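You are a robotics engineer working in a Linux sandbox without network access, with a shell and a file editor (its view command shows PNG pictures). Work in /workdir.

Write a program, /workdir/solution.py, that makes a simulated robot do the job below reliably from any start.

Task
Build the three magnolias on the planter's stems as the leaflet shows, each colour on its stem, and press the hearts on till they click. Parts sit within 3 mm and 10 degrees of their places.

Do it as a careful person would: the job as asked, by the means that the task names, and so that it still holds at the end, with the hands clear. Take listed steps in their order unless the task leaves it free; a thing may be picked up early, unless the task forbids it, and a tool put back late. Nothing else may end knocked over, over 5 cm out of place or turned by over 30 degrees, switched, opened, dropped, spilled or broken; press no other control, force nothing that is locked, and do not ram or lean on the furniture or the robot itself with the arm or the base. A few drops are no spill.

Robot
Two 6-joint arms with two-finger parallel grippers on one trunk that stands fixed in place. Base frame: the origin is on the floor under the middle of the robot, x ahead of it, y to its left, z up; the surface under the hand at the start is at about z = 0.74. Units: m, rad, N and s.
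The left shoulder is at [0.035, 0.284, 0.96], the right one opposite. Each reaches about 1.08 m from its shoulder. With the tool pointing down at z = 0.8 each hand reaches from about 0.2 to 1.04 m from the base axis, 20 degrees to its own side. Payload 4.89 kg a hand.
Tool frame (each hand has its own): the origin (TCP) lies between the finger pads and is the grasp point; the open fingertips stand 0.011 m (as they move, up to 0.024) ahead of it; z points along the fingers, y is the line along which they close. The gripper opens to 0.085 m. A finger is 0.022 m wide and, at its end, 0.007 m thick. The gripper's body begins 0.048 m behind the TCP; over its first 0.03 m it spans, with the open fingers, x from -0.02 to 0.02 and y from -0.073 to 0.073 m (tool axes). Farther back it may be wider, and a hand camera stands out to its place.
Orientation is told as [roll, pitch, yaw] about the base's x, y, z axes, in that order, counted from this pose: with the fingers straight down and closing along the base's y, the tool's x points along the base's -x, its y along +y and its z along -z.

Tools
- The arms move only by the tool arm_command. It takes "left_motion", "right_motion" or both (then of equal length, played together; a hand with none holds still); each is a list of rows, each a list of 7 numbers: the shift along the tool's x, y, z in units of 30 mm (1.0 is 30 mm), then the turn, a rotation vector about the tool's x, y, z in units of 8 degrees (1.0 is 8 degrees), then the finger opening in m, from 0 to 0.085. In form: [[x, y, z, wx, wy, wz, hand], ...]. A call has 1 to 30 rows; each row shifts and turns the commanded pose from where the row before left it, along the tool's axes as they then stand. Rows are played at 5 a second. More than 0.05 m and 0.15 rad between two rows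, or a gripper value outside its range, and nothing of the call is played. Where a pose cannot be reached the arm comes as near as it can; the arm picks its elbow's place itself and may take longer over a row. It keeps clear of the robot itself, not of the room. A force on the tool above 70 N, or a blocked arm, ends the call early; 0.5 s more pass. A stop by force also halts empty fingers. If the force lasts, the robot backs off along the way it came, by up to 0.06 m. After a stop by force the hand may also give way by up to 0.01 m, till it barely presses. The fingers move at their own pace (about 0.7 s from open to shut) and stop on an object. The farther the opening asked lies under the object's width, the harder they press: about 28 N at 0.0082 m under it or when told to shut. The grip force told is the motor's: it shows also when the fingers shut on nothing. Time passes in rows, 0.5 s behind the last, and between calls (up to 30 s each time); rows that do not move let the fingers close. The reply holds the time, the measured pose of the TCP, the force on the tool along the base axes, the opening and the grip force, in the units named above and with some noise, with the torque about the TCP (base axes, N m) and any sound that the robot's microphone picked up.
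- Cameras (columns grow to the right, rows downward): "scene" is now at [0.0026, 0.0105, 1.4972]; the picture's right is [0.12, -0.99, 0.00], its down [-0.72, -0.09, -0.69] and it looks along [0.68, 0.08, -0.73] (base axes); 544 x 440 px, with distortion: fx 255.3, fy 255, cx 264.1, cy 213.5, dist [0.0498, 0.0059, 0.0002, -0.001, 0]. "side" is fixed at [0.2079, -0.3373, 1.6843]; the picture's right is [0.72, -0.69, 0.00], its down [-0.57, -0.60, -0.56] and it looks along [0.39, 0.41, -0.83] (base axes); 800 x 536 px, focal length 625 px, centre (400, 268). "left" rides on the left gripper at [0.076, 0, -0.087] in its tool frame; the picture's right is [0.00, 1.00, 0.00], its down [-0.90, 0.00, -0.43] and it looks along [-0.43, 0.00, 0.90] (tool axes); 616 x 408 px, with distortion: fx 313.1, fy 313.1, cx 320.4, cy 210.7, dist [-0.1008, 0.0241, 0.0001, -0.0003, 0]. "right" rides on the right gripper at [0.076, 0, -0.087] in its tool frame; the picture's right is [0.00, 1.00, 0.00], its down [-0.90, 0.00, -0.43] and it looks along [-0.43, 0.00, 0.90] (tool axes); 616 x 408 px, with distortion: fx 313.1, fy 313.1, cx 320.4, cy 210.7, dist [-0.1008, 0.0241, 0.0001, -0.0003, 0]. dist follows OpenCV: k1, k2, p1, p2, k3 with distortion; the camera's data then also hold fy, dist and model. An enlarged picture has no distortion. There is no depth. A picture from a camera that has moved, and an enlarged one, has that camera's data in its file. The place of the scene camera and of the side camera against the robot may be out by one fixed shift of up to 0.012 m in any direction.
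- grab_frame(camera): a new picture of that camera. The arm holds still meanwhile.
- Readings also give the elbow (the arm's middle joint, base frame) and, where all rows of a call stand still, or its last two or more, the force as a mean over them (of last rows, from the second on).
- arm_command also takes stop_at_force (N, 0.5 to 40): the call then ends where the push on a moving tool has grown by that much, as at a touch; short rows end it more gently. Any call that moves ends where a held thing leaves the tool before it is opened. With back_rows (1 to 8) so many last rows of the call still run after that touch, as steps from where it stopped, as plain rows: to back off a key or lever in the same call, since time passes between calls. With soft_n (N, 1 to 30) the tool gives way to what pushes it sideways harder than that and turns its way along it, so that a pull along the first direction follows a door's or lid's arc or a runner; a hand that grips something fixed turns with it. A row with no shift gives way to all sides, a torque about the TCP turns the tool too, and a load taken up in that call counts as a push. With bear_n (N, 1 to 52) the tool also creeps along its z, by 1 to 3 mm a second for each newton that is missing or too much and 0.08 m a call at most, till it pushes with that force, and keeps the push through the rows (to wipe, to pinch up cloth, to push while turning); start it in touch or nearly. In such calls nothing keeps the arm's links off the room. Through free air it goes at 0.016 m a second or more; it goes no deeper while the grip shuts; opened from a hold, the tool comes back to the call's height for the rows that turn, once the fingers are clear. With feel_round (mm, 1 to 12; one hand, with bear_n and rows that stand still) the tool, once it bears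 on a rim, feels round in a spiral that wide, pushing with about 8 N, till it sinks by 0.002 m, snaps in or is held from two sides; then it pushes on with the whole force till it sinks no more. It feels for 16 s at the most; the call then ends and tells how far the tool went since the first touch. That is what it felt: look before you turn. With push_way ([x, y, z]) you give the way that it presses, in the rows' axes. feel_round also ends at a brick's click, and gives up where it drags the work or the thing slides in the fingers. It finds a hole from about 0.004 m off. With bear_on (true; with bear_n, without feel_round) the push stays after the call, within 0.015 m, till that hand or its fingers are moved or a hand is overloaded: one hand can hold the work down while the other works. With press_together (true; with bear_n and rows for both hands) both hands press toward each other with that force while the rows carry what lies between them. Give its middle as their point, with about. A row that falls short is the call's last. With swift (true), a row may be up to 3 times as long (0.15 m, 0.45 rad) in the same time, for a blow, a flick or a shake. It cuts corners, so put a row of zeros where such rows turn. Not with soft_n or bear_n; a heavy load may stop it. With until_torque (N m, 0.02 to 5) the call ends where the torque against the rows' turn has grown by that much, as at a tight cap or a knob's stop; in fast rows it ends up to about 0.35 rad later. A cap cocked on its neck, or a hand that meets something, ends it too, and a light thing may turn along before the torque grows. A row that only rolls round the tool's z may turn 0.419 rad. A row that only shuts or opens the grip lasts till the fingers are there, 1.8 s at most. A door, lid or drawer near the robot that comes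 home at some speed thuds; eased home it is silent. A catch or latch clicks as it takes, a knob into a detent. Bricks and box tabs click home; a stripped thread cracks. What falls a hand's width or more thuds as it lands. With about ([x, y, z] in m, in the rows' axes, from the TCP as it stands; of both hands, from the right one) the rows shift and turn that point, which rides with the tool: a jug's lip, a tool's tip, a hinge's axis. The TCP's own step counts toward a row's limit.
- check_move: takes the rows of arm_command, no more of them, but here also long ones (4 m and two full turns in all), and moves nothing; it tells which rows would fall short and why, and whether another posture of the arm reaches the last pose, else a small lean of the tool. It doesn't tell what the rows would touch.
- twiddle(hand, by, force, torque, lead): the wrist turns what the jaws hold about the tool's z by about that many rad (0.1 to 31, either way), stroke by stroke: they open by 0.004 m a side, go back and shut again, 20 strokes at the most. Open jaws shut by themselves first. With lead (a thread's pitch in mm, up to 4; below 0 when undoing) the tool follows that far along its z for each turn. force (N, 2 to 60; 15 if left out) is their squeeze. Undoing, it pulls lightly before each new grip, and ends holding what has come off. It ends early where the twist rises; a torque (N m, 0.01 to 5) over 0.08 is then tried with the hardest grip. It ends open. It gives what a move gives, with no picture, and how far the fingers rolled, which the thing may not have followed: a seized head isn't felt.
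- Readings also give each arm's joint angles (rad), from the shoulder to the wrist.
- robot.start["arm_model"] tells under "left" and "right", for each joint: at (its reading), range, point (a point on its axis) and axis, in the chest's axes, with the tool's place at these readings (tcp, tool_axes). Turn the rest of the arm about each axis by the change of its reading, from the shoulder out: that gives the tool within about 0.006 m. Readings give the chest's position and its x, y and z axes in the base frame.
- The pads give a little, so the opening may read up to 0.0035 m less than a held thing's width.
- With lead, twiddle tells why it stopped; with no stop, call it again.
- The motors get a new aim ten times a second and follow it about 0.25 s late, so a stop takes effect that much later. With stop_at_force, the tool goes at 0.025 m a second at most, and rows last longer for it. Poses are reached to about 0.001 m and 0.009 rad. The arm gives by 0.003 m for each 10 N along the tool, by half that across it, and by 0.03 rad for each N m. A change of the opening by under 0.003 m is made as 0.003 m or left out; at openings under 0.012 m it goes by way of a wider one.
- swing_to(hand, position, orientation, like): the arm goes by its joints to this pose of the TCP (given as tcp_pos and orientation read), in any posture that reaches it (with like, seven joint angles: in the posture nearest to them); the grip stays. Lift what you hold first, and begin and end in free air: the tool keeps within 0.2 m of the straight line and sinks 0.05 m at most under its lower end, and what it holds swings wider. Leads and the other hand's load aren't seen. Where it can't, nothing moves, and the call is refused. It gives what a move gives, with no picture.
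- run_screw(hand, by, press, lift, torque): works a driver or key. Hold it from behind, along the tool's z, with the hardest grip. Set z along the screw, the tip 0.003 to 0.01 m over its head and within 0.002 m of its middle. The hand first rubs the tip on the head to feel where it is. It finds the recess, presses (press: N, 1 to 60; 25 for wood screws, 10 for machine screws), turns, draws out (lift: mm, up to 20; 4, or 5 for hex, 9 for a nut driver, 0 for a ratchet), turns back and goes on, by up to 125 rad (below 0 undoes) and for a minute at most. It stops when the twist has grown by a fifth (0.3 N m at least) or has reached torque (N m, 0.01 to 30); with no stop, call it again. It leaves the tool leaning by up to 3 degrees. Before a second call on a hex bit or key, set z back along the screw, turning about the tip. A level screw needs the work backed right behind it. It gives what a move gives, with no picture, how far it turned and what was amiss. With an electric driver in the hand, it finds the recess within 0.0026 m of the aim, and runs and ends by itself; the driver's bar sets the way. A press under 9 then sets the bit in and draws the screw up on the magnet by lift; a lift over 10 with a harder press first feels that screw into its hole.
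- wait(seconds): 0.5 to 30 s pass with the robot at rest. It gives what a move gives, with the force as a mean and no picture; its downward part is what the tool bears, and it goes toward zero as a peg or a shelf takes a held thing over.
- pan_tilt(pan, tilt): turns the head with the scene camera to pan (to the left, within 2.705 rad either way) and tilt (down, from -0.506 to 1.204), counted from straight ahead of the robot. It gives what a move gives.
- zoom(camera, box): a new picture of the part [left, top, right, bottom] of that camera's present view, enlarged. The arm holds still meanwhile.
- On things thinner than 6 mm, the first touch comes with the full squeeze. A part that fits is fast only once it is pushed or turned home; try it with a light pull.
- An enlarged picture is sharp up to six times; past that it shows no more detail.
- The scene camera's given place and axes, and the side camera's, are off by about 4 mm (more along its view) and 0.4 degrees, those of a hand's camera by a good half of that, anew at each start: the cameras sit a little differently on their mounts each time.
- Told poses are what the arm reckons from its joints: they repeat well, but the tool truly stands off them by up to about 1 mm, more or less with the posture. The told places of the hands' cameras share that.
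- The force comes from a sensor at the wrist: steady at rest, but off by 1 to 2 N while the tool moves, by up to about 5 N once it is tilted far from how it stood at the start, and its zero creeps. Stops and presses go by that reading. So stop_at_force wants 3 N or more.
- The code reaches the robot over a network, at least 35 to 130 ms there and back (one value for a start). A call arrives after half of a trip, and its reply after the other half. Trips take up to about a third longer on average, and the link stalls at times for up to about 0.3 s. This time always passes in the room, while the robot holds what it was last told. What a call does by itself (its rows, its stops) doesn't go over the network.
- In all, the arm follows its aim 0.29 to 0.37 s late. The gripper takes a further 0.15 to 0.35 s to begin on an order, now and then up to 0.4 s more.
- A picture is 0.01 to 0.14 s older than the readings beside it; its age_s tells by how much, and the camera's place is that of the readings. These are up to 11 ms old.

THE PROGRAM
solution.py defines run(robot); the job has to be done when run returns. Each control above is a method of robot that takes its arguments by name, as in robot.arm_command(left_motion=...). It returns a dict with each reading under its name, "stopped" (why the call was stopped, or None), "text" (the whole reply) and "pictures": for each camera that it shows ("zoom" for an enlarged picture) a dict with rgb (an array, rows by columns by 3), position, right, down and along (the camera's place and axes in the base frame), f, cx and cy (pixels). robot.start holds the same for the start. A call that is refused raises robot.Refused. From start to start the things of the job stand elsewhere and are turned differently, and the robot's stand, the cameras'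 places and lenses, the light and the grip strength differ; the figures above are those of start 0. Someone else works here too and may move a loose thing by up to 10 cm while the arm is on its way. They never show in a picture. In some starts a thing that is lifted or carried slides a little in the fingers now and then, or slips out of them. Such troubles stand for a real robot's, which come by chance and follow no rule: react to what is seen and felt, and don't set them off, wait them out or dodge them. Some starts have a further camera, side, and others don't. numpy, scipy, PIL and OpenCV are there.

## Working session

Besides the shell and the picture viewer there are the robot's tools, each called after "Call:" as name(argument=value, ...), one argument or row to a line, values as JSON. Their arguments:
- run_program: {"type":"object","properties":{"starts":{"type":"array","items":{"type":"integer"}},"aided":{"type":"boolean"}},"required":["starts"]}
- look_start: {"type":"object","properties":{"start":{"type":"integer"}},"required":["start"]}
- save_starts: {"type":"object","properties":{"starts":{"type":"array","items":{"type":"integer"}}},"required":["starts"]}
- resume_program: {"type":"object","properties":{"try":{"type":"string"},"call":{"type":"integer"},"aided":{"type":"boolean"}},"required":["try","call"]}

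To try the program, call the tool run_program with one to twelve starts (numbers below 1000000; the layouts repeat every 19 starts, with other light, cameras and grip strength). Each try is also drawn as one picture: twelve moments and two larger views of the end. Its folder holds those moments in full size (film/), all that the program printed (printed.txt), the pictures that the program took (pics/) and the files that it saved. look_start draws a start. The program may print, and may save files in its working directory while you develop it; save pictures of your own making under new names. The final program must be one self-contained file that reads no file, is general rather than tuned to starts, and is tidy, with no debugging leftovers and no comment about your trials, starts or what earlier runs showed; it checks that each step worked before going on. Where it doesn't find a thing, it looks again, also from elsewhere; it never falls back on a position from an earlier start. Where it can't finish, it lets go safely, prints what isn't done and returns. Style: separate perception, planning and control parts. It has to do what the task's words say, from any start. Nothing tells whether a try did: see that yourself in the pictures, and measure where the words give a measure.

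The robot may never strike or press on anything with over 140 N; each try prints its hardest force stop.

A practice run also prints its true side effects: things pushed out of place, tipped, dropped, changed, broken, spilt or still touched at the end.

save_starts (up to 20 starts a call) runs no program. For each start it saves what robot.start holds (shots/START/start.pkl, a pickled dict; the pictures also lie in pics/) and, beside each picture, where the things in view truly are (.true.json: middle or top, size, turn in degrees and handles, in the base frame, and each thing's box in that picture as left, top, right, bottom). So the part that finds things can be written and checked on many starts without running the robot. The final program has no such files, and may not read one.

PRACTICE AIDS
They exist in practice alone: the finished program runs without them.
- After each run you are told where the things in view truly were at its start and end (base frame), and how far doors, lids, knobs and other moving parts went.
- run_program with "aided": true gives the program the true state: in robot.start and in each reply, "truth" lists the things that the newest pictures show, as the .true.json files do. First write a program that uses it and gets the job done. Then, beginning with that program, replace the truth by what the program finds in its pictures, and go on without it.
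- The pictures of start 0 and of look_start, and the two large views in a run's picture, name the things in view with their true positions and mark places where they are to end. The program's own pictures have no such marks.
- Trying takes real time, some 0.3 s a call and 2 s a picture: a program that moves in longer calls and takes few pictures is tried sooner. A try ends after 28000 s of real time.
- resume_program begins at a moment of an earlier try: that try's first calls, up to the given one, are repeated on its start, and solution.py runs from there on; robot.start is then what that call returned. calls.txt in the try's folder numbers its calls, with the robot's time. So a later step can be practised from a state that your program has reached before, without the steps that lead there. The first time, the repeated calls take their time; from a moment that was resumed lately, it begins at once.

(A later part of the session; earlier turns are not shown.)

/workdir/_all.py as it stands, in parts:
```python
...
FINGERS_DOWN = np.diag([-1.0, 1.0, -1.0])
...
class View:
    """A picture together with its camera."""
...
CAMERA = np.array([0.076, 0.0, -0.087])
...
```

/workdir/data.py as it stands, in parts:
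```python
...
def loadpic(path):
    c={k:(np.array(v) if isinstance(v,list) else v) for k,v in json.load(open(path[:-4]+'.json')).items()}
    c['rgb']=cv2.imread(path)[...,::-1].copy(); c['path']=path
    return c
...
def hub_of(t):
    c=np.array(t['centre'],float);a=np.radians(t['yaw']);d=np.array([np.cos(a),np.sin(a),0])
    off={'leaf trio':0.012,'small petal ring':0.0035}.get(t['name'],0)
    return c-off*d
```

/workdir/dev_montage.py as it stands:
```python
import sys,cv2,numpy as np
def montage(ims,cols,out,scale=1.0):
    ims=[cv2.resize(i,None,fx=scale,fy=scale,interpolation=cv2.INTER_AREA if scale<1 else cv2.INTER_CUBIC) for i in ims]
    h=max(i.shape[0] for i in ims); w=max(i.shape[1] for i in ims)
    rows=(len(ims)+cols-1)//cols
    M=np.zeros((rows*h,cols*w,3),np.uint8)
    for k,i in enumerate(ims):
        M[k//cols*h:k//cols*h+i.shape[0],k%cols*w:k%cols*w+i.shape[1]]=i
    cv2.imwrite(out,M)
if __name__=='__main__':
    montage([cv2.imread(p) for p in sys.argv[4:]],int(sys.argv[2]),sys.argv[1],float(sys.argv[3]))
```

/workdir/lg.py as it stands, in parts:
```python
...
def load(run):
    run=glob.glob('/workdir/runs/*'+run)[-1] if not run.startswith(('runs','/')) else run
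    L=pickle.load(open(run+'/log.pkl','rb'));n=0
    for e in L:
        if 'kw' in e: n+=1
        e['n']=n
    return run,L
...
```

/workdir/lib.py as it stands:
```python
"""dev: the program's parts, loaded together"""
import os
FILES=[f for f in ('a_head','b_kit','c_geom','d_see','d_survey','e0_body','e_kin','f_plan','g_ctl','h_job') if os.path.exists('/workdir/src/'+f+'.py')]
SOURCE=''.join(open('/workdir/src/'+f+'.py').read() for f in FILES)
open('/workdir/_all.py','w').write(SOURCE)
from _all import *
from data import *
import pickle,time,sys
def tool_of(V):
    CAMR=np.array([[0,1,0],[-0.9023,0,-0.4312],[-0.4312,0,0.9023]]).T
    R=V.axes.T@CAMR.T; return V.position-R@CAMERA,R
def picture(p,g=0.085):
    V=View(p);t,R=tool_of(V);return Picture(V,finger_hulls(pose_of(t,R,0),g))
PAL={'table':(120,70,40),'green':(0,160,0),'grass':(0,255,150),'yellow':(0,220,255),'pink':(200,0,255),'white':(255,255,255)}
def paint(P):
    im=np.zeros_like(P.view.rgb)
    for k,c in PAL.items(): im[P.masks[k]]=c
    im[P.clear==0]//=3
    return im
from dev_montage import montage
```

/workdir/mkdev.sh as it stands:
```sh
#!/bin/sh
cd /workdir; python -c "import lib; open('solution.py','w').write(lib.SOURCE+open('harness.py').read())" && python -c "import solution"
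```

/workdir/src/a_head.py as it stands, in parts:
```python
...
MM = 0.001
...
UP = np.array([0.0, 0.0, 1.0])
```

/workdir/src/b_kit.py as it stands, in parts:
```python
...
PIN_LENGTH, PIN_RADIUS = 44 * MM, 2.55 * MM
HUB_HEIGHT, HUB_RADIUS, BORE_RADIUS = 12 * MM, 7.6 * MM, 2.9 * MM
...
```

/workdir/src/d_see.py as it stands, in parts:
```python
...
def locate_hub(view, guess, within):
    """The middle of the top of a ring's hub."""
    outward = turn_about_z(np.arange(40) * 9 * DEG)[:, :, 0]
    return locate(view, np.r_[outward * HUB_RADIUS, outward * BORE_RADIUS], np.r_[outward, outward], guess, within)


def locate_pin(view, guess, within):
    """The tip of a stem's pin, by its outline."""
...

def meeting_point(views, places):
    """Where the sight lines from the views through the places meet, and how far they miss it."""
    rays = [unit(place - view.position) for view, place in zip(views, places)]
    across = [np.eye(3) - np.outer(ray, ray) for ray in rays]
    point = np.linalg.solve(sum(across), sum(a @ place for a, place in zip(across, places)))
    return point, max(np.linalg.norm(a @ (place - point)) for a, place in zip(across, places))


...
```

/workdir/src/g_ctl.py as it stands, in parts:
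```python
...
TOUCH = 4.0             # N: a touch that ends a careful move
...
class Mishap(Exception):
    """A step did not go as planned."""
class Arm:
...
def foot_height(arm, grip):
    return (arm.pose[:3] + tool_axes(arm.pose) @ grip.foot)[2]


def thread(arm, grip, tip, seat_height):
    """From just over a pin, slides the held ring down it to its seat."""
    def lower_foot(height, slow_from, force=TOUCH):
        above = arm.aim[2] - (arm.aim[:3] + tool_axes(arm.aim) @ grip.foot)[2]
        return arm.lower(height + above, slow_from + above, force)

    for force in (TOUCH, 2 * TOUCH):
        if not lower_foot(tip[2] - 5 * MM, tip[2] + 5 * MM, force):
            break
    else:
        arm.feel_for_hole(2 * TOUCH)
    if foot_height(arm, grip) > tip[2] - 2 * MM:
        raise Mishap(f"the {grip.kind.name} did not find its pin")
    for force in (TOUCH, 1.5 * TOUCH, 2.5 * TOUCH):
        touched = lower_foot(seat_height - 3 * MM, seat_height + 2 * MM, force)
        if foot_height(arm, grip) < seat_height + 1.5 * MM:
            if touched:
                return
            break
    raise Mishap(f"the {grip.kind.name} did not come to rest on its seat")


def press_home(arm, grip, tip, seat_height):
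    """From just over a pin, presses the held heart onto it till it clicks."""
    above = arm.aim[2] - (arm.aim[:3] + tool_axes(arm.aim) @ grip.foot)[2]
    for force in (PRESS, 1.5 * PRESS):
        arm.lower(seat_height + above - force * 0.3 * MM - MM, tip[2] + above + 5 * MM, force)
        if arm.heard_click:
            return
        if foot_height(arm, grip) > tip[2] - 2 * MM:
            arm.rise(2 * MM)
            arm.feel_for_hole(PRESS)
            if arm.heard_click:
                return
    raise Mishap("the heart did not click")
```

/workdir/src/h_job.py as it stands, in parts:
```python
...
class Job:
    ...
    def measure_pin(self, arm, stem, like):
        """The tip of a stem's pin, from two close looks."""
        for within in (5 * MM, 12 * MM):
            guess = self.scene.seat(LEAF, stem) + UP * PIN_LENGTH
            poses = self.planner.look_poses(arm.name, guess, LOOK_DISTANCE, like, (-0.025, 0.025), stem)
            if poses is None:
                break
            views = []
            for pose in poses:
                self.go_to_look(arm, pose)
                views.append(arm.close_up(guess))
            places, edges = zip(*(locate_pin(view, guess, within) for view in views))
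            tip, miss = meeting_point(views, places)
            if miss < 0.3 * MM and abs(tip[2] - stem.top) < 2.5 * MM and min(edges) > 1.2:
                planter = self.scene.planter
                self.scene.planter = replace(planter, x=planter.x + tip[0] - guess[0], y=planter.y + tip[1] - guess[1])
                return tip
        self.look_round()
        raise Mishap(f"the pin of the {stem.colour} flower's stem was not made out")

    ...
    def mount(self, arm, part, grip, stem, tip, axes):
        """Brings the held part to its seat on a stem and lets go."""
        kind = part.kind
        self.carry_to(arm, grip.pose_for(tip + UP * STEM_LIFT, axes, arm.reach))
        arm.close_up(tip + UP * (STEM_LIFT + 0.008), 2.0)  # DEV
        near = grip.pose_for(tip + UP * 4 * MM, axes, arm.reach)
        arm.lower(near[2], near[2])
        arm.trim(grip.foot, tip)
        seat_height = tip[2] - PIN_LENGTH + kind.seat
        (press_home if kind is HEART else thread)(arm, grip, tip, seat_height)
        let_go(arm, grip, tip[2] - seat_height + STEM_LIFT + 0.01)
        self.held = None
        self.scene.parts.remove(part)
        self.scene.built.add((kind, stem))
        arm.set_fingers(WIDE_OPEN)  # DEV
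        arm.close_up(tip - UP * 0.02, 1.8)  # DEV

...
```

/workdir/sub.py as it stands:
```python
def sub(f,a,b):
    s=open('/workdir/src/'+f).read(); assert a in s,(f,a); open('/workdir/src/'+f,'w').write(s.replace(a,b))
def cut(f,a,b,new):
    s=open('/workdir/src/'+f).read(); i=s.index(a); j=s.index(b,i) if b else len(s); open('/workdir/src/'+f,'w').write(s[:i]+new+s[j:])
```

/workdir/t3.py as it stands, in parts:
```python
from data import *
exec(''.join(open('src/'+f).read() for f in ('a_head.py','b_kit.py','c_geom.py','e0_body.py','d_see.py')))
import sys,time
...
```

View /workdir/v/a.png

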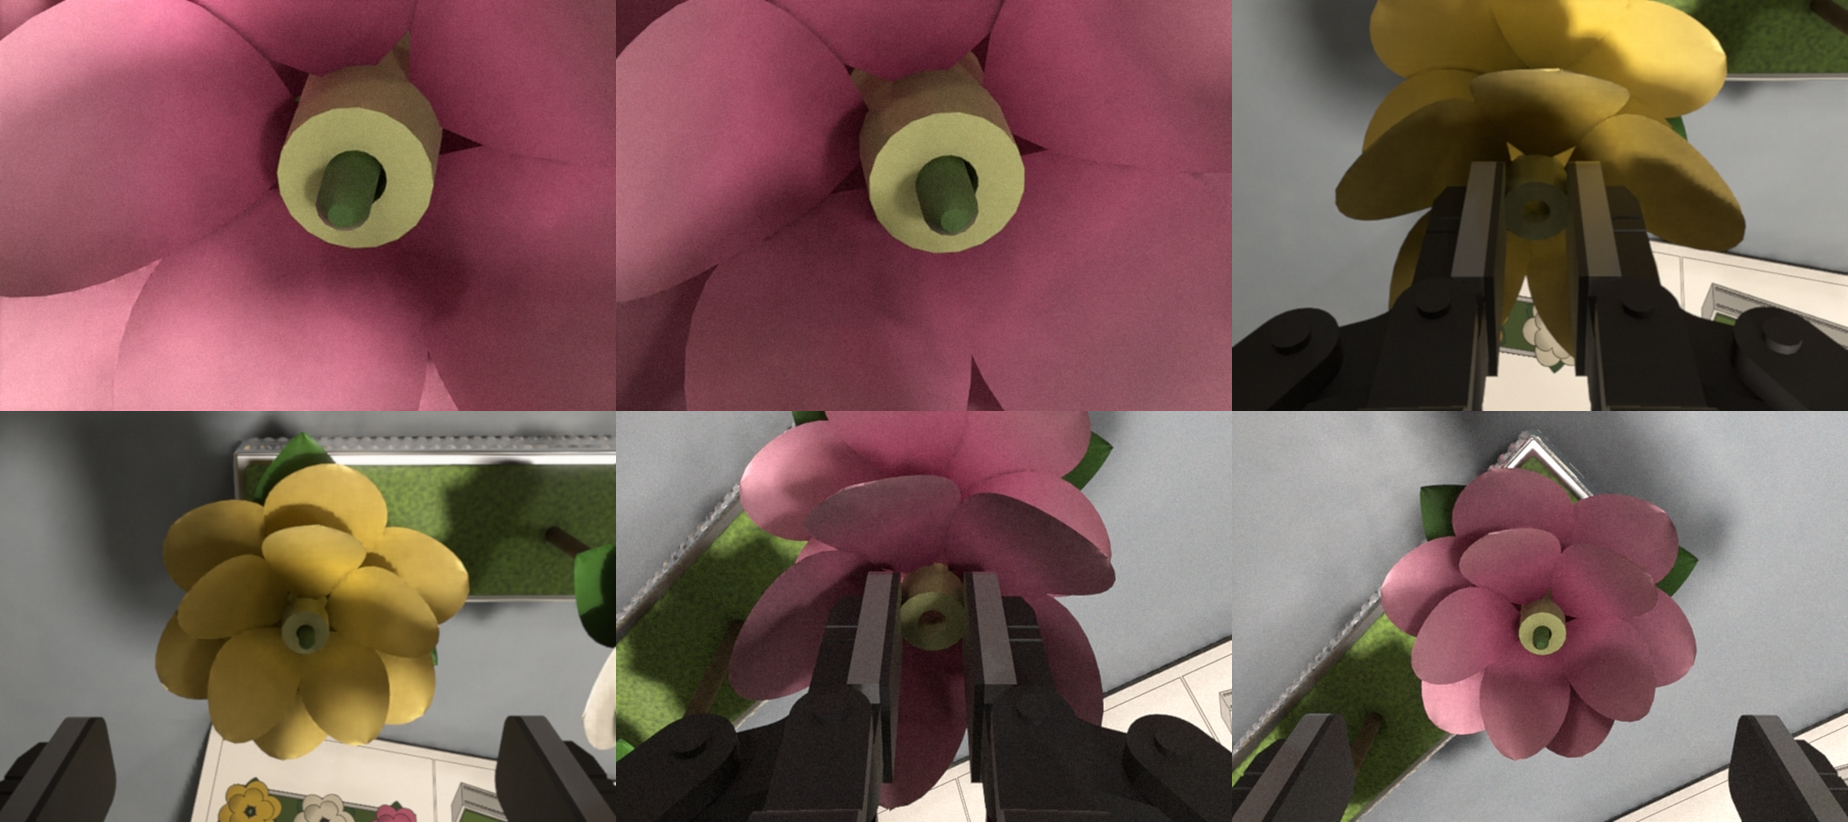

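```bash
cd /workdir && cat > /tmp/e.py <<'EOF'
from sub import *
cut('h_job.py','            places, edges = zip(*(locate_pin','            if miss <','''            stack = HUB_HEIGHT * sum(on is stem for _, on in self.scene.built)
            places, edges = zip(*(locate_tip(view, guess, stack, within) for view in views))
            tip, miss = meeting_point(views, places)
''')
sub('h_job.py','''                return tip
''','''                return (tip + np.mean(places, 0)) / 2
''')
sub('h_job.py','seat_height = tip[2] - PIN_LENGTH + kind.seat','seat_height = stem.collar + kind.seat')
sub('d_see.py','def meeting_point','''def locate_tip(view, guess, stack, within):
    """The tip of a pin that has a stack of hubs, so high, on it; the top hub shows where to look."""
    if stack == 0:
        return locate_pin(view, guess, within)
    bare = UP * (PIN_LENGTH - stack)
    return locate_pin(view, locate_hub(view, guess - bare, within)[0] + bare, 1.5 * MM)


def meeting_point''')
cut('g_ctl.py','    for force in (TOUCH, 1.5 * TOUCH','def press_home','''    for force in (TOUCH, 1.5 * TOUCH, 2.5 * TOUCH):
        if not lower_foot(seat_height - 5 * MM, seat_height + 3 * MM, force):
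            raise Mishap(f"the {grip.kind.name} met no seat")
        if foot_height(arm, grip) < seat_height + 3 * MM:
            return


''')
EOF
python /tmp/e.py && cat > t7.py <<'EOF'
from lib import *
from lg import load
import glob
run,L=load(sys.argv[1])
files=sorted(glob.glob(run+'/pics/*_zoom.png'))
zs=[e for e in L if e['kind']=='zoom']
print(len(files),len(zs))
err={}
pl=None
for i,e in enumerate(L):
    if e['kind']=='zoom': e['file']=files[[id(z) for z in zs].index(id(e))]
print(zs[3]['reply'].keys()); print(zs[3]['reply']['truth'][:13])
EOF
python t7.py 010_start0; cat data.py | head -30
```

```text
114 114
dict_keys(['stopped', 'text', '5.93 times; it has an f, cx and cy of its own', 'truth'])
[{'name': 'mirrored planter', 'centre': [0.707, 0.149, 0.847], 'size': [0.32, 0.08, 0.214], 'yaw': -76.0, 'tilt': 0, 'foot_top_z': [0.74, 0.954]}, {'name': 'leaf trio', 'centre': [0.571, 0.527, 0.746], 'size': [0.092, 0.101, 0.012], 'yaw': -90.0, 'tilt': 0, 'foot_top_z': [0.74, 0.752]}, {'name': 'large petal ring', 'centre': [0.596, -0.305, 0.751], 'size': [0.106, 0.096, 0.023], 'yaw': 93.0, 'tilt': 0, 'foot_top_z': [0.74, 0.763]}, {'name': 'small petal ring', 'centre': [0.54, 0.257, 0.754], 'size': [0.073, 0.075, 0.029], 'yaw': 19.0, 'tilt': 0, 'foot_top_z': [0.74, 0.769]}, {'name': 'leaf trio', 'centre': [0.739, -0.131, 0.746], 'size': [0.092, 0.101, 0.012], 'yaw': -50.0, 'tilt': 0, 'foot_top_z': [0.74, 0.752]}, {'name': 'large petal ring', 'centre': [0.618, 0.39, 0.751], 'size': [0.106, 0.096, 0.023], 'yaw': -166.0, 'tilt': 0, 'foot_top_z': [0.74, 0.763]}, {'name': 'small petal ring', 'centre': [0.717, -0.291, 0.754], 'size': [0.073, 0.075, 0.029], 'yaw': 77.0, 'tilt': 0, 'foot_top_z': [0.74, 0.769]}, {'name': 'leaf trio', 'centre': [0.796, 0.399, 0.746], 'size':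 [0.092, 0.101, 0.012], 'yaw': -14.0, 'tilt': 0, 'foot_top_z': [0.74, 0.752]}, {'name': 'large petal ring', 'centre': [0.715, 0.569, 0.751], 'size': [0.106, 0.096, 0.023], 'yaw': -157.0, 'tilt': 0, 'foot_top_z': [0.74, 0.763]}, {'name': 'small petal ring', 'centre': [0.539, -0.158, 0.754], 'size': [0.073, 0.075, 0.029], 'yaw': -81.0, 'tilt': 0, 'foot_top_z': [0.74, 0.769]}, {'name': 'flower heart', 'centre': [0.494, 0.436, 0.748], 'size': [0.016, 0.016, 0.022], 'yaw': -94.0, 'tilt': 90, 'foot_top_z': [0.74, 0.756]}, {'name': 'flower heart', 'centre': [0.502, 0.051, 0.748], 'size': [0.016, 0.016, 0.022], 'yaw': 172.0, 'tilt': 90, 'foot_top_z': [0.74, 0.756]}, {'name': 'flower heart', 'centre': [0.51, 0.012, 0.748], 'size': [0.016, 0.016, 0.022], 'yaw': -153.0, 'tilt': 90, 'foot_top_z': [0.74, 0.756]}]
"""dev: load survey data"""
import glob,json,ast,numpy as np,cv2,re
def loadpic(path):
    c={k:(np.array(v) if isinstance(v,list) else v) for k,v in json.load(open(path[:-4]+'.json')).items()}
    c['rgb']=cv2.imread(path)[...,::-1].copy(); c['path']=path
    return c
def survey(run):
    pics=[loadpic(p) for p in sorted(glob.glob(run+'/pics/*.png')) if '/000_' not in p]
    truths=[ast.literal_eval(l[6:]) for l in open(run+'/printed.txt') if l.startswith('TRUTH')]
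    return pics,truths
def hub_of(t):
    c=np.array(t['centre'],float);a=np.radians(t['yaw']);d=np.array([np.cos(a),np.sin(a),0])
    off={'leaf trio':0.012,'small petal ring':0.0035}.get(t['name'],0)
    return c-off*d
```

```bash
cd /workdir && cat > t7.py <<'EOF'
from lib import *
from lg import load
import glob
np.set_printoptions(precision=4,suppress=True)
run,L=load(sys.argv[1])
files=sorted(glob.glob(run+'/pics/*_zoom.png'))
zs=[e for e in L if e['kind']=='zoom']
for e,f in zip(zs,files): e['file']=f
errs=[e['data']['error'] for e in L if e.get('name')=='camera_error']
pins=[e for e in zs if 'measure_pin' in e['stack']]
gs=[e['data']['guess'] for e in L if e.get('name')=='locate_pin']
for k in range(0,min(len(pins),34),2):
    vs=[]
    for e in pins[k:k+2]:
        V=View(loadpic(e['file'])); last=[x for x in L if x['kind']=='arm_command' and x['n']<e['n']][-1]
        arm='left' if 'left_motion' in last['kw'] else 'right'
        R=Rotation.from_euler('xyz',last['reply'][arm+'_orientation']).as_matrix()@FINGERS_DOWN
        V.position+=R@errs[arm=='right']; vs.append(V)
    g=gs[k]
    T=pins[k]['reply']['truth']
    stack=HUB_HEIGHT*sum(np.hypot(*(hub_of(t)-g)[:2])<0.01 and t['centre'][2]>0.8 for t in T[1:])
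    r=[locate_tip(V,g,stack,5*MM) for V in vs]
    tip,miss=meeting_point(vs,[x[0] for x in r])
    print(arm,stack,tip,'%.2f'%(miss*1e3),np.mean([x[0] for x in r],0),[round(x[1],2) for x in r])
EOF
python t7.py 010_start0; ./mkdev.sh
```

```text
left 0.0 [0.6775 0.2708 0.8822] 0.11 [0.6767 0.271  0.884 ] [2.2, 2.71]
left 0.0 [0.6775 0.2709 0.8825] 0.13 [0.6768 0.2712 0.884 ] [1.78, 2.71]
right 0.0 [0.7062 0.1477 0.9534] 0.10 [0.7059 0.1477 0.954 ] [2.75, 2.76]
left 0.0 [0.7376 0.0285 0.9134] 0.15 [0.7373 0.0287 0.914 ] [2.28, 2.81]
left 0.012 [0.6777 0.2709 0.8827] 0.04 [0.6772 0.2713 0.884 ] [1.55, 2.34]
left 0.012 [0.7073 0.15   0.954 ] 0.09 [0.7073 0.15   0.954 ] [2.27, 2.53]
left 0.012 [0.7384 0.0282 0.9122] 0.10 [0.7378 0.0287 0.914 ] [2.63, 2.35]
left 0.012 [0.7389 0.0282 0.9114] 0.10 [0.7378 0.0286 0.914 ] [2.65, 2.26]
left 0.012 [0.7383 0.0285 0.9126] 0.13 [0.7377 0.0287 0.914 ] [2.65, 2.37]
left 0.024 [0.6779 0.2705 0.8818] 0.01 [0.677  0.2711 0.884 ] [2.82, 2.98]
left 0.024 [0.6775 0.271  0.8834] 0.01 [0.6772 0.2711 0.884 ] [2.85, 2.96]
right 0.024 [0.7061 0.1474 0.9539] 0.10 [0.706  0.1473 0.954 ] [2.31, 2.62]
right 0.024 [0.7362 0.0263 0.9152] 0.18 [0.7367 0.0265 0.914 ] [2.55, 2.57]
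left 0.036000000000000004 [0.678  0.2706 0.8807] 0.03 [0.6765 0.2711 0.884 ] [1.97, 1.96]
left 0.036000000000000004 [0.6777 0.2711 0.8819] 0.20 [0.6767 0.2715 0.884 ] [1.97, 2.0]
left 0.036000000000000004 [0.6779 0.2708 0.8812] 0.06 [0.6766 0.2712 0.884 ] [1.88, 1.97]
left 0.036000000000000004 [0.6773 0.2711 0.8824] 0.03 [0.6766 0.2714 0.884 ] [1.91, 1.9]
```

```bash
cd /workdir && cat > t8.py <<'EOF'
from lib import *
from lg import load
import glob
np.set_printoptions(precision=2,suppress=True)
run,L=load(sys.argv[1])
files=sorted(glob.glob(run+'/pics/*_zoom.png'))
zs=[e for e in L if e['kind']=='zoom']
for e,f in zip(zs,files): e['file']=f
for e in [e for e in zs if 'measure_pin' in e['stack']][:34]:
    c=loadpic(e['file']); last=[x for x in L if x['kind']=='arm_command' and x['n']<e['n']][-1]
    arm='left' if 'left_motion' in last['kw'] else 'right'
    R=Rotation.from_euler('xyz',last['reply'][arm+'_orientation']).as_matrix()@FINGERS_DOWN
    print(arm,((c['position']-last['reply'][arm+'_tcp_pos'])@R-CAMERA)*1e3,c.get('age_s'))
print({k:v for k,v in c.items() if k!='rgb'}); print(e['reply']['text'][:600])
EOF
python t8.py 010_start0
```

```text
left [-0.56  0.72  0.38] 0.045
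left [-0.42  0.54 -0.1 ] 0.044
left [-0.5   0.48 -0.08] 0.021
left [-0.41  0.54 -0.18] 0.044
right [-0.31 -0.69  0.09] 0.029
right [-0.18 -0.49  0.19] 0.051
left [-0.36  0.51  0.05] 0.025
left [-0.59  1.06  0.27] 0.044
left [-0.42  0.68 -0.15] 0.039
left [-0.37  1.09  0.35] 0.048
left [-0.26  0.64  0.  ] 0.035
left [-0.24  0.84  0.15] 0.021
left [-0.01  0.8  -0.05] 0.045
left [0.17 0.49 0.15] 0.02
left [-0.49  0.86  0.1 ] 0.037
left [-0.46  0.57  0.3 ] 0.036
left [-0.39  0.65  0.  ] 0.022
left [-0.14  0.86 -0.2 ] 0.035
left [-0.57  0.55  0.1 ] 0.021
left [-0.31  0.48  0.4 ] 0.04
left [-0.55  0.47  0.15] 0.024
left [-0.21  0.67  0.15] 0.046
right [ 0.14 -0.69  0.01] 0.05
right [-0.19 -0.8  -0.03] 0.026
right [-0.04 -0.78 -0.3 ] 0.035
right [-0.01 -0.46 -0.  ] 0.054
left [-0.62  0.73 -0.25] 0.029
left [-0.11  0.08  0.23] 0.051
left [-0.64  0.45  0.23] 0.02
left [-0.29  0.85  0.33] 0.029
left [-0.05  0.64  0.2 ] 0.041
left [-0.31  0.7   0.2 ] 0.03
left [-0.44  0.47  0.3 ] 0.052
left [-0.17  1.07  0.1 ] 0.024
{'position': array([0.6 , 0.27, 1.04]), 'right': array([ 0.36,  0.93, -0.  ]), 'down': array([ 0.84, -0.33,  0.43]), 'along': array([ 0.4 , -0.16, -0.9 ]), 'f': 1861.6, 'cx': 47.5, 'cy': 202.2, 'age_s': 0.024, 'path': '/workdir/runs/010_start0/pics/445_zoom.png'}
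5.95 times; it has an f, cx and cy of its own
```

Call:
run_program(
  starts=[32,33,34,35,36,37],
  aided=true,
)

```text
start 32: the program ran to its end; ended at 581 s after 381 calls; force stops 0; side effects: none; picture: runs/011_start32/film.png
truly, at the start (base frame, m): mirrored planter middle [0.726, 0.21, 0.847], turned -95.0 degrees; leaf trio middle [0.574, 0.568, 0.746], turned -123.0 degrees; large petal ring middle [0.531, -0.276, 0.751], turned -29.0 degrees; small petal ring middle [0.53, 0.254, 0.754], turned -72.0 degrees; leaf trio middle [0.83, -0.092, 0.746], turned -44.0 degrees; large petal ring middle [0.543, 0.421, 0.751], turned 1.0 degrees; small petal ring middle [0.804, -0.258, 0.754], turned -174.0 degrees; leaf trio middle [0.768, 0.451, 0.746], turned -11.0 degrees; large petal ring middle [0.733, 0.703, 0.751], turned -6.0 degrees; small petal ring middle [0.591, -0.011, 0.754], turned -29.0 degrees; flower heart middle [0.814, 0.101, 0.748], turned -124.0 degrees; flower heart middle [0.63, 0.155, 0.748], turned -152.0 degrees; flower heart middle [0.678, -0.187, 0.748], turned 93.0 degrees; magnolia leaflet middle [0.976, 0.279, 0.873], turned -97.0 degrees
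truly, at the end (base frame, m): mirrored planter middle [0.726, 0.21, 0.847], turned -95.0 degrees; leaf trio middle [0.703, 0.086, 0.876], turned 175.0 degrees; large petal ring middle [0.737, 0.335, 0.863], turned 85.0 degrees; small petal ring middle [0.737, 0.333, 0.878], turned -65.0 degrees; leaf trio middle [0.738, 0.209, 0.916], turned -5.0 degrees; large petal ring middle [0.726, 0.21, 0.933], turned -25.0 degrees; small petal ring middle [0.725, 0.207, 0.948], turned -126.0 degrees; leaf trio middle [0.741, 0.324, 0.846], turned -64.0 degrees; large petal ring middle [0.715, 0.086, 0.893], turned -75.0 degrees; small petal ring middle [0.718, 0.083, 0.908], turned -47.0 degrees; flower heart middle [0.669, -0.104, 0.748], turned -27.0 degrees; flower heart middle [0.542, 0.161, 0.751], turned 120.0 degrees; flower heart middle [0.678, -0.187, 0.748], turned 93.0 degrees
Trying again: the pin of the yellow flower's stem was not made out.
Not done: heart of the pink flower, heart of the white flower, heart of the yellow flower.

start 33: the program ran to its end; ended at 652 s after 410 calls; force stops 0; side effects: none; picture: runs/011_start33/film.png
truly, at the start (base frame, m): mirrored planter middle [0.887, 0.084, 0.847], turned -94.0 degrees; leaf trio middle [0.715, 0.492, 0.746], turned -119.0 degrees; large petal ring middle [0.699, -0.222, 0.751], turned -64.0 degrees; small petal ring middle [0.757, 0.143, 0.754], turned 30.0 degrees; leaf trio middle [0.917, -0.155, 0.746], turned -17.0 degrees; large petal ring middle [0.771, 0.353, 0.751], turned -12.0 degrees; small petal ring middle [1.018, -0.331, 0.754], turned 139.0 degrees; leaf trio middle [0.948, 0.367, 0.746], turned 17.0 degrees; large petal ring middle [0.91, 0.533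, 0.751], turned -41.0 degrees; small petal ring middle [0.719, -0.081, 0.754], turned -144.0 degrees; flower heart middle [0.675, 0.17, 0.748], turned -81.0 degrees; flower heart middle [0.978, 0.205, 0.748], turned -73.0 degrees; flower heart middle [0.8, -0.099, 0.748], turned -9.0 degrees
truly, at the end (base frame, m): mirrored planter middle [0.887, 0.084, 0.847], turned -94.0 degrees; leaf trio middle [0.866, -0.039, 0.876], turned 176.0 degrees; large petal ring middle [0.896, 0.209, 0.863], turned 25.0 degrees; small petal ring middle [0.757, 0.143, 0.754], turned 30.0 degrees; leaf trio middle [0.899, 0.083, 0.916], turned -4.0 degrees; large petal ring middle [0.764, 0.335, 0.751], turned -30.0 degrees; small petal ring middle [1.018, -0.331, 0.754], turned 139.0 degrees; leaf trio middle [0.902, 0.219, 0.846], turned 55.0 degrees; large petal ring middle [0.91, 0.533, 0.751], turned -41.0 degrees; small petal ring middle [0.719, -0.081, 0.754], turned -144.0 degrees; flower heart middle [0.675, 0.17, 0.748], turned -81.0 degrees; flower heart middle [0.684, 0.043, 0.748], turned 148.0 degrees; flower heart middle [0.8, -0.099, 0.748], turned -9.0 degrees
Trying again: the left arm was stopped: stopped in row 3 (left hand): the held thing left the tool; the commanded pose is now the measured one.
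Trying again: the pin of the white flower's stem was not made out.
Trying again: the pin of the white flower's stem was not made out.
Trying again: the pin of the white flower's stem was not made out.
Trying again: the pin of the white flower's stem was not made out.
Trying again: the pin of the white flower's stem was not made out.
Trying again: the pin of the white flower's stem was not made out.
Trying again: the pin of the white flower's stem was not made out.
Trying again: the pin of the white flower's stem was not made out.
Trying again: the pin of the white flower's stem was not made out.
Trying again: the pin of the white flower's stem was not made out.
Trying again: the pin of the white flower's stem was not made out.
Not done: large petal ring of the white flower, large petal ring of the yellow flower, small petal ring of the pink flower, small petal ring of the white flower, small petal ring of the yellow flower, heart of the pink flower, heart of the white flower, heart of the yellow flower.

start 34: the program ran to its end; ended at 692 s after 417 calls; force stops 0; side effects: none; picture: runs/011_start34/film.png
truly, at the start (base frame, m): mirrored planter middle [0.895, 0.102, 0.847], turned -89.0 degrees; leaf trio middle [0.688, 0.411, 0.746], turned -68.0 degrees; large petal ring middle [0.664, -0.27, 0.751], turned 69.0 degrees; small petal ring middle [0.72, 0.116, 0.754], turned 32.0 degrees; leaf trio middle [0.834, -0.214, 0.746], turned -19.0 degrees; large petal ring middle [0.638, 0.235, 0.751], turned -5.0 degrees; small petal ring middle [0.914, -0.334, 0.754], turned -98.0 degrees; leaf trio middle [0.912, 0.383, 0.746], turned -19.0 degrees; large petal ring middle [0.88, 0.528, 0.751], turned 157.0 degrees; small petal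 ring middle [0.642, -0.036, 0.754], turned 125.0 degrees; flower heart middle [0.756, -0.066, 0.748], turned -72.0 degrees; flower heart middle [0.808, 0.227, 0.748], turned 33.0 degrees; flower heart middle [0.752, -0.022, 0.748], turned -89.0 degrees
truly, at the end (base frame, m): mirrored planter middle [0.895, 0.102, 0.847], turned -89.0 degrees; leaf trio middle [0.884, -0.022, 0.876], turned 179.0 degrees; large petal ring middle [0.893, 0.227, 0.863], turned 89.0 degrees; small petal ring middle [0.895, 0.228, 0.878], turned 15.0 degrees; leaf trio middle [0.907, 0.103, 0.916], turned 5.0 degrees; large petal ring middle [0.895, 0.102, 0.933], turned -20.0 degrees; small petal ring middle [0.896, 0.1, 0.948], turned -50.0 degrees; leaf trio middle [0.9, 0.217, 0.846], turned -59.0 degrees; large petal ring middle [0.896, -0.023, 0.893], turned 111.0 degrees; small petal ring middle [0.895, -0.02, 0.908], turned 104.0 degrees; flower heart middle [0.756, -0.066, 0.748], turned -72.0 degrees; flower heart middle [0.618, 0.148, 0.748], turned 26.0 degrees; flower heart middle [0.701, 0.009, 0.751], turned -171.0 degrees
Trying again: there is no free way for the left arm.
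Trying again: the leaf trio met no seat.
Trying again: the fingers did not get hold of the heart.
Trying again: the fingers did not get hold of the heart.
Not done: heart of the pink flower, heart of the white flower, heart of the yellow flower.

start 35: the program ran to its end; ended at 645 s after 418 calls; force stops 0; side effects: none; picture: runs/011_start35/film.png
truly, at the start (base frame, m): mirrored planter middle [0.727, 0.159, 0.847], turned -83.0 degrees; leaf trio middle [0.622, 0.543, 0.746], turned -102.0 degrees; large petal ring middle [0.533, -0.215, 0.751], turned -2.0 degrees; small petal ring middle [0.57, 0.217, 0.754], turned 10.0 degrees; leaf trio middle [0.679, -0.079, 0.746], turned -87.0 degrees; large petal ring middle [0.568, 0.373, 0.751], turned 78.0 degrees; small petal ring middle [0.697, -0.208, 0.754], turned 29.0 degrees; leaf trio middle [0.72, 0.403, 0.746], turned 6.0 degrees; large petal ring middle [0.769, 0.565, 0.751], turned -160.0 degrees; small petal ring middle [0.664, -0.336, 0.754], turned -110.0 degrees; flower heart middle [0.561, -0.095, 0.748], turned 61.0 degrees; flower heart middle [0.463, -0.101, 0.748], turned -71.0 degrees; flower heart middle [0.43, -0.055, 0.748], turned 8.0 degrees; magnolia leaflet middle [0.939, 0.227, 0.873], turned -82.0 degrees
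truly, at the end (base frame, m): mirrored planter middle [0.727, 0.158, 0.847], turned -83.0 degrees; leaf trio middle [0.729, 0.032, 0.876], turned -174.0 degrees; large petal ring middle [0.712, 0.282, 0.863], turned -23.0 degrees; small petal ring middle [0.714, 0.28, 0.878], turned -54.0 degrees; leaf trio middle [0.739, 0.16, 0.916], turned 7.0 degrees; large petal ring middle [0.727, 0.158, 0.933], turned 46.0 degrees; small petal ring middle [0.729, 0.16, 0.948], turned 28.0 degrees; leaf trio middle [0.72, 0.273, 0.846], turned -53.0 degrees; large petal ring middle [0.742, 0.034, 0.893], turned 117.0 degrees; small petal ring middle [0.741, 0.032, 0.908], turned -107.0 degrees; flower heart middle [0.549, -0.101, 0.751], turned -30.0 degrees; flower heart middle [0.463, -0.101, 0.748], turned -71.0 degrees; flower heart middle [0.43, -0.055, 0.748], turned 8.0 degrees
Trying again: the leaf trio met no seat.
Trying again: the leaf trio met no seat.
Trying again: the leaf trio met no seat.
Not done: heart of the pink flower, heart of the white flower, heart of the yellow flower.

start 36: the program ran to its end; ended at 716 s after 456 calls; force stops 0; side effects: none; picture: runs/011_start36/film.png
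truly, at the start (base frame, m): mirrored planter middle [0.814, 0.108, 0.847], turned -84.0 degrees; leaf trio middle [0.608, 0.49, 0.746], turned -87.0 degrees; large petal ring middle [0.595, -0.358, 0.751], turned 32.0 degrees; small petal ring middle [0.604, 0.09, 0.754], turned 75.0 degrees; leaf trio middle [0.786, -0.204, 0.746], turned -51.0 degrees; large petal ring middle [0.635, 0.347, 0.751], turned -13.0 degrees; small petal ring middle [0.743, -0.369, 0.754], turned -32.0 degrees; leaf trio middle [0.824, 0.362, 0.746], turned -41.0 degrees; large petal ring middle [0.825, 0.541, 0.751], turned 73.0 degrees; small petal ring middle [0.592, -0.099, 0.754], turned -21.0 degrees; flower heart middle [0.532, 0.225, 0.748], turned 55.0 degrees; flower heart middle [0.73, 0.123, 0.748], turned -106.0 degrees; flower heart middle [0.678, -0.194, 0.748], turned -34.0 degrees
truly, at the end (base frame, m): mirrored planter middle [0.812, 0.108, 0.847], turned -84.0 degrees; leaf trio middle [0.812, -0.017, 0.876], turned -173.0 degrees; large petal ring middle [0.799, 0.233, 0.863], turned 36.0 degrees; small petal ring middle [0.799, 0.235, 0.878], turned 91.0 degrees; leaf trio middle [0.824, 0.11, 0.916], turned 6.0 degrees; large petal ring middle [0.812, 0.109, 0.933], turned -17.0 degrees; small petal ring middle [0.814, 0.11, 0.948], turned 26.0 degrees; leaf trio middle [0.806, 0.223, 0.846], turned -54.0 degrees; large petal ring middle [0.825, -0.016, 0.893], turned -4.0 degrees; small petal ring middle [0.827, -0.018, 0.908], turned -36.0 degrees; flower heart middle [0.532, 0.225, 0.748], turned 55.0 degrees; flower heart middle [0.611, 0.14, 0.751], turned -155.0 degrees; flower heart middle [0.678, -0.194, 0.748], turned -34.0 degrees; drip dish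 middle [0.6, 0.8, 0.746], turned -90.0 degrees
Trying again: the leaf trio met no seat.
Trying again: the large petal ring met no seat.
Trying again: the large petal ring met no seat.
Not done: heart of the pink flower, heart of the white flower, heart of the yellow flower.

start 37: the program ran to its end; ended at 744 s after 507 calls; force stops 0; side effects: none; picture: runs/011_start37/film.png
truly, at the start (base frame, m): mirrored planter middle [0.683, 0.197, 0.847], turned -90.0 degrees; leaf trio middle [0.503, 0.573, 0.746], turned -110.0 degrees; large petal ring middle [0.491, -0.211, 0.751], turned -24.0 degrees; small petal ring middle [0.514, 0.225, 0.754], turned 126.0 degrees; leaf trio middle [0.748, -0.089, 0.746], turned -28.0 degrees; large petal ring middle [0.5, 0.426, 0.751], turned 40.0 degrees; small petal ring middle [0.788, -0.284, 0.754], turned -133.0 degrees; leaf trio middle [0.711, 0.45, 0.746], turned 5.0 degrees; large petal ring middle [0.671, 0.596, 0.751], turned -25.0 degrees; small petal ring middle [0.491, -0.073, 0.754], turned 62.0 degrees; flower heart middle [0.777, 0.242, 0.748], turned -137.0 degrees; flower heart middle [0.426, 0.169, 0.748], turned 121.0 degrees; flower heart middle [0.479, 0.096, 0.748], turned -117.0 degrees; magnolia leaflet middle [0.919, 0.273, 0.873], turned -93.0 degrees
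truly, at the end (base frame, m): mirrored planter middle [0.683, 0.197, 0.847], turned -90.0 degrees; leaf trio middle [0.671, 0.072, 0.876], turned 180.0 degrees; large petal ring middle [0.683, 0.322, 0.863], turned 90.0 degrees; small petal ring middle [0.681, 0.324, 0.878], turned 156.0 degrees; leaf trio middle [0.695, 0.197, 0.916], turned 0.0 degrees; large petal ring middle [0.684, 0.198, 0.933], turned 40.0 degrees; small petal ring middle [0.682, 0.196, 0.948], turned -124.0 degrees; leaf trio middle [0.69, 0.312, 0.846], turned -59.0 degrees; large petal ring middle [0.682, 0.073, 0.893], turned -70.0 degrees; small petal ring middle [0.682, 0.074, 0.908], turned 103.0 degrees; flower heart middle [0.609, -0.121, 0.748], turned -152.0 degrees; flower heart middle [0.426, 0.169, 0.748], turned 121.0 degrees; flower heart middle [0.491, 0.1, 0.751], turned -59.0 degrees
Trying again: the pin of the pink flower's stem was not made out.
Trying again: the pin of the pink flower's stem was not made out.
Trying again: the pin of the pink flower's stem was not made out.
Trying again: the pin of the pink flower's stem was not made out.
Trying again: the pin of the pink flower's stem was not made out.
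Trying again: the pin of the pink flower's stem was not made out.
Trying again: the pin of the pink flower's stem was not made out.
Trying again: the pin of the pink flower's stem was not made out.
Trying again: the pin of the pink flower's stem was not made out.
Trying again: the pin of the pink flower's stem was not made out.
Not done: heart of the pink flower, heart of the white flower, heart of the yellow flower.
```

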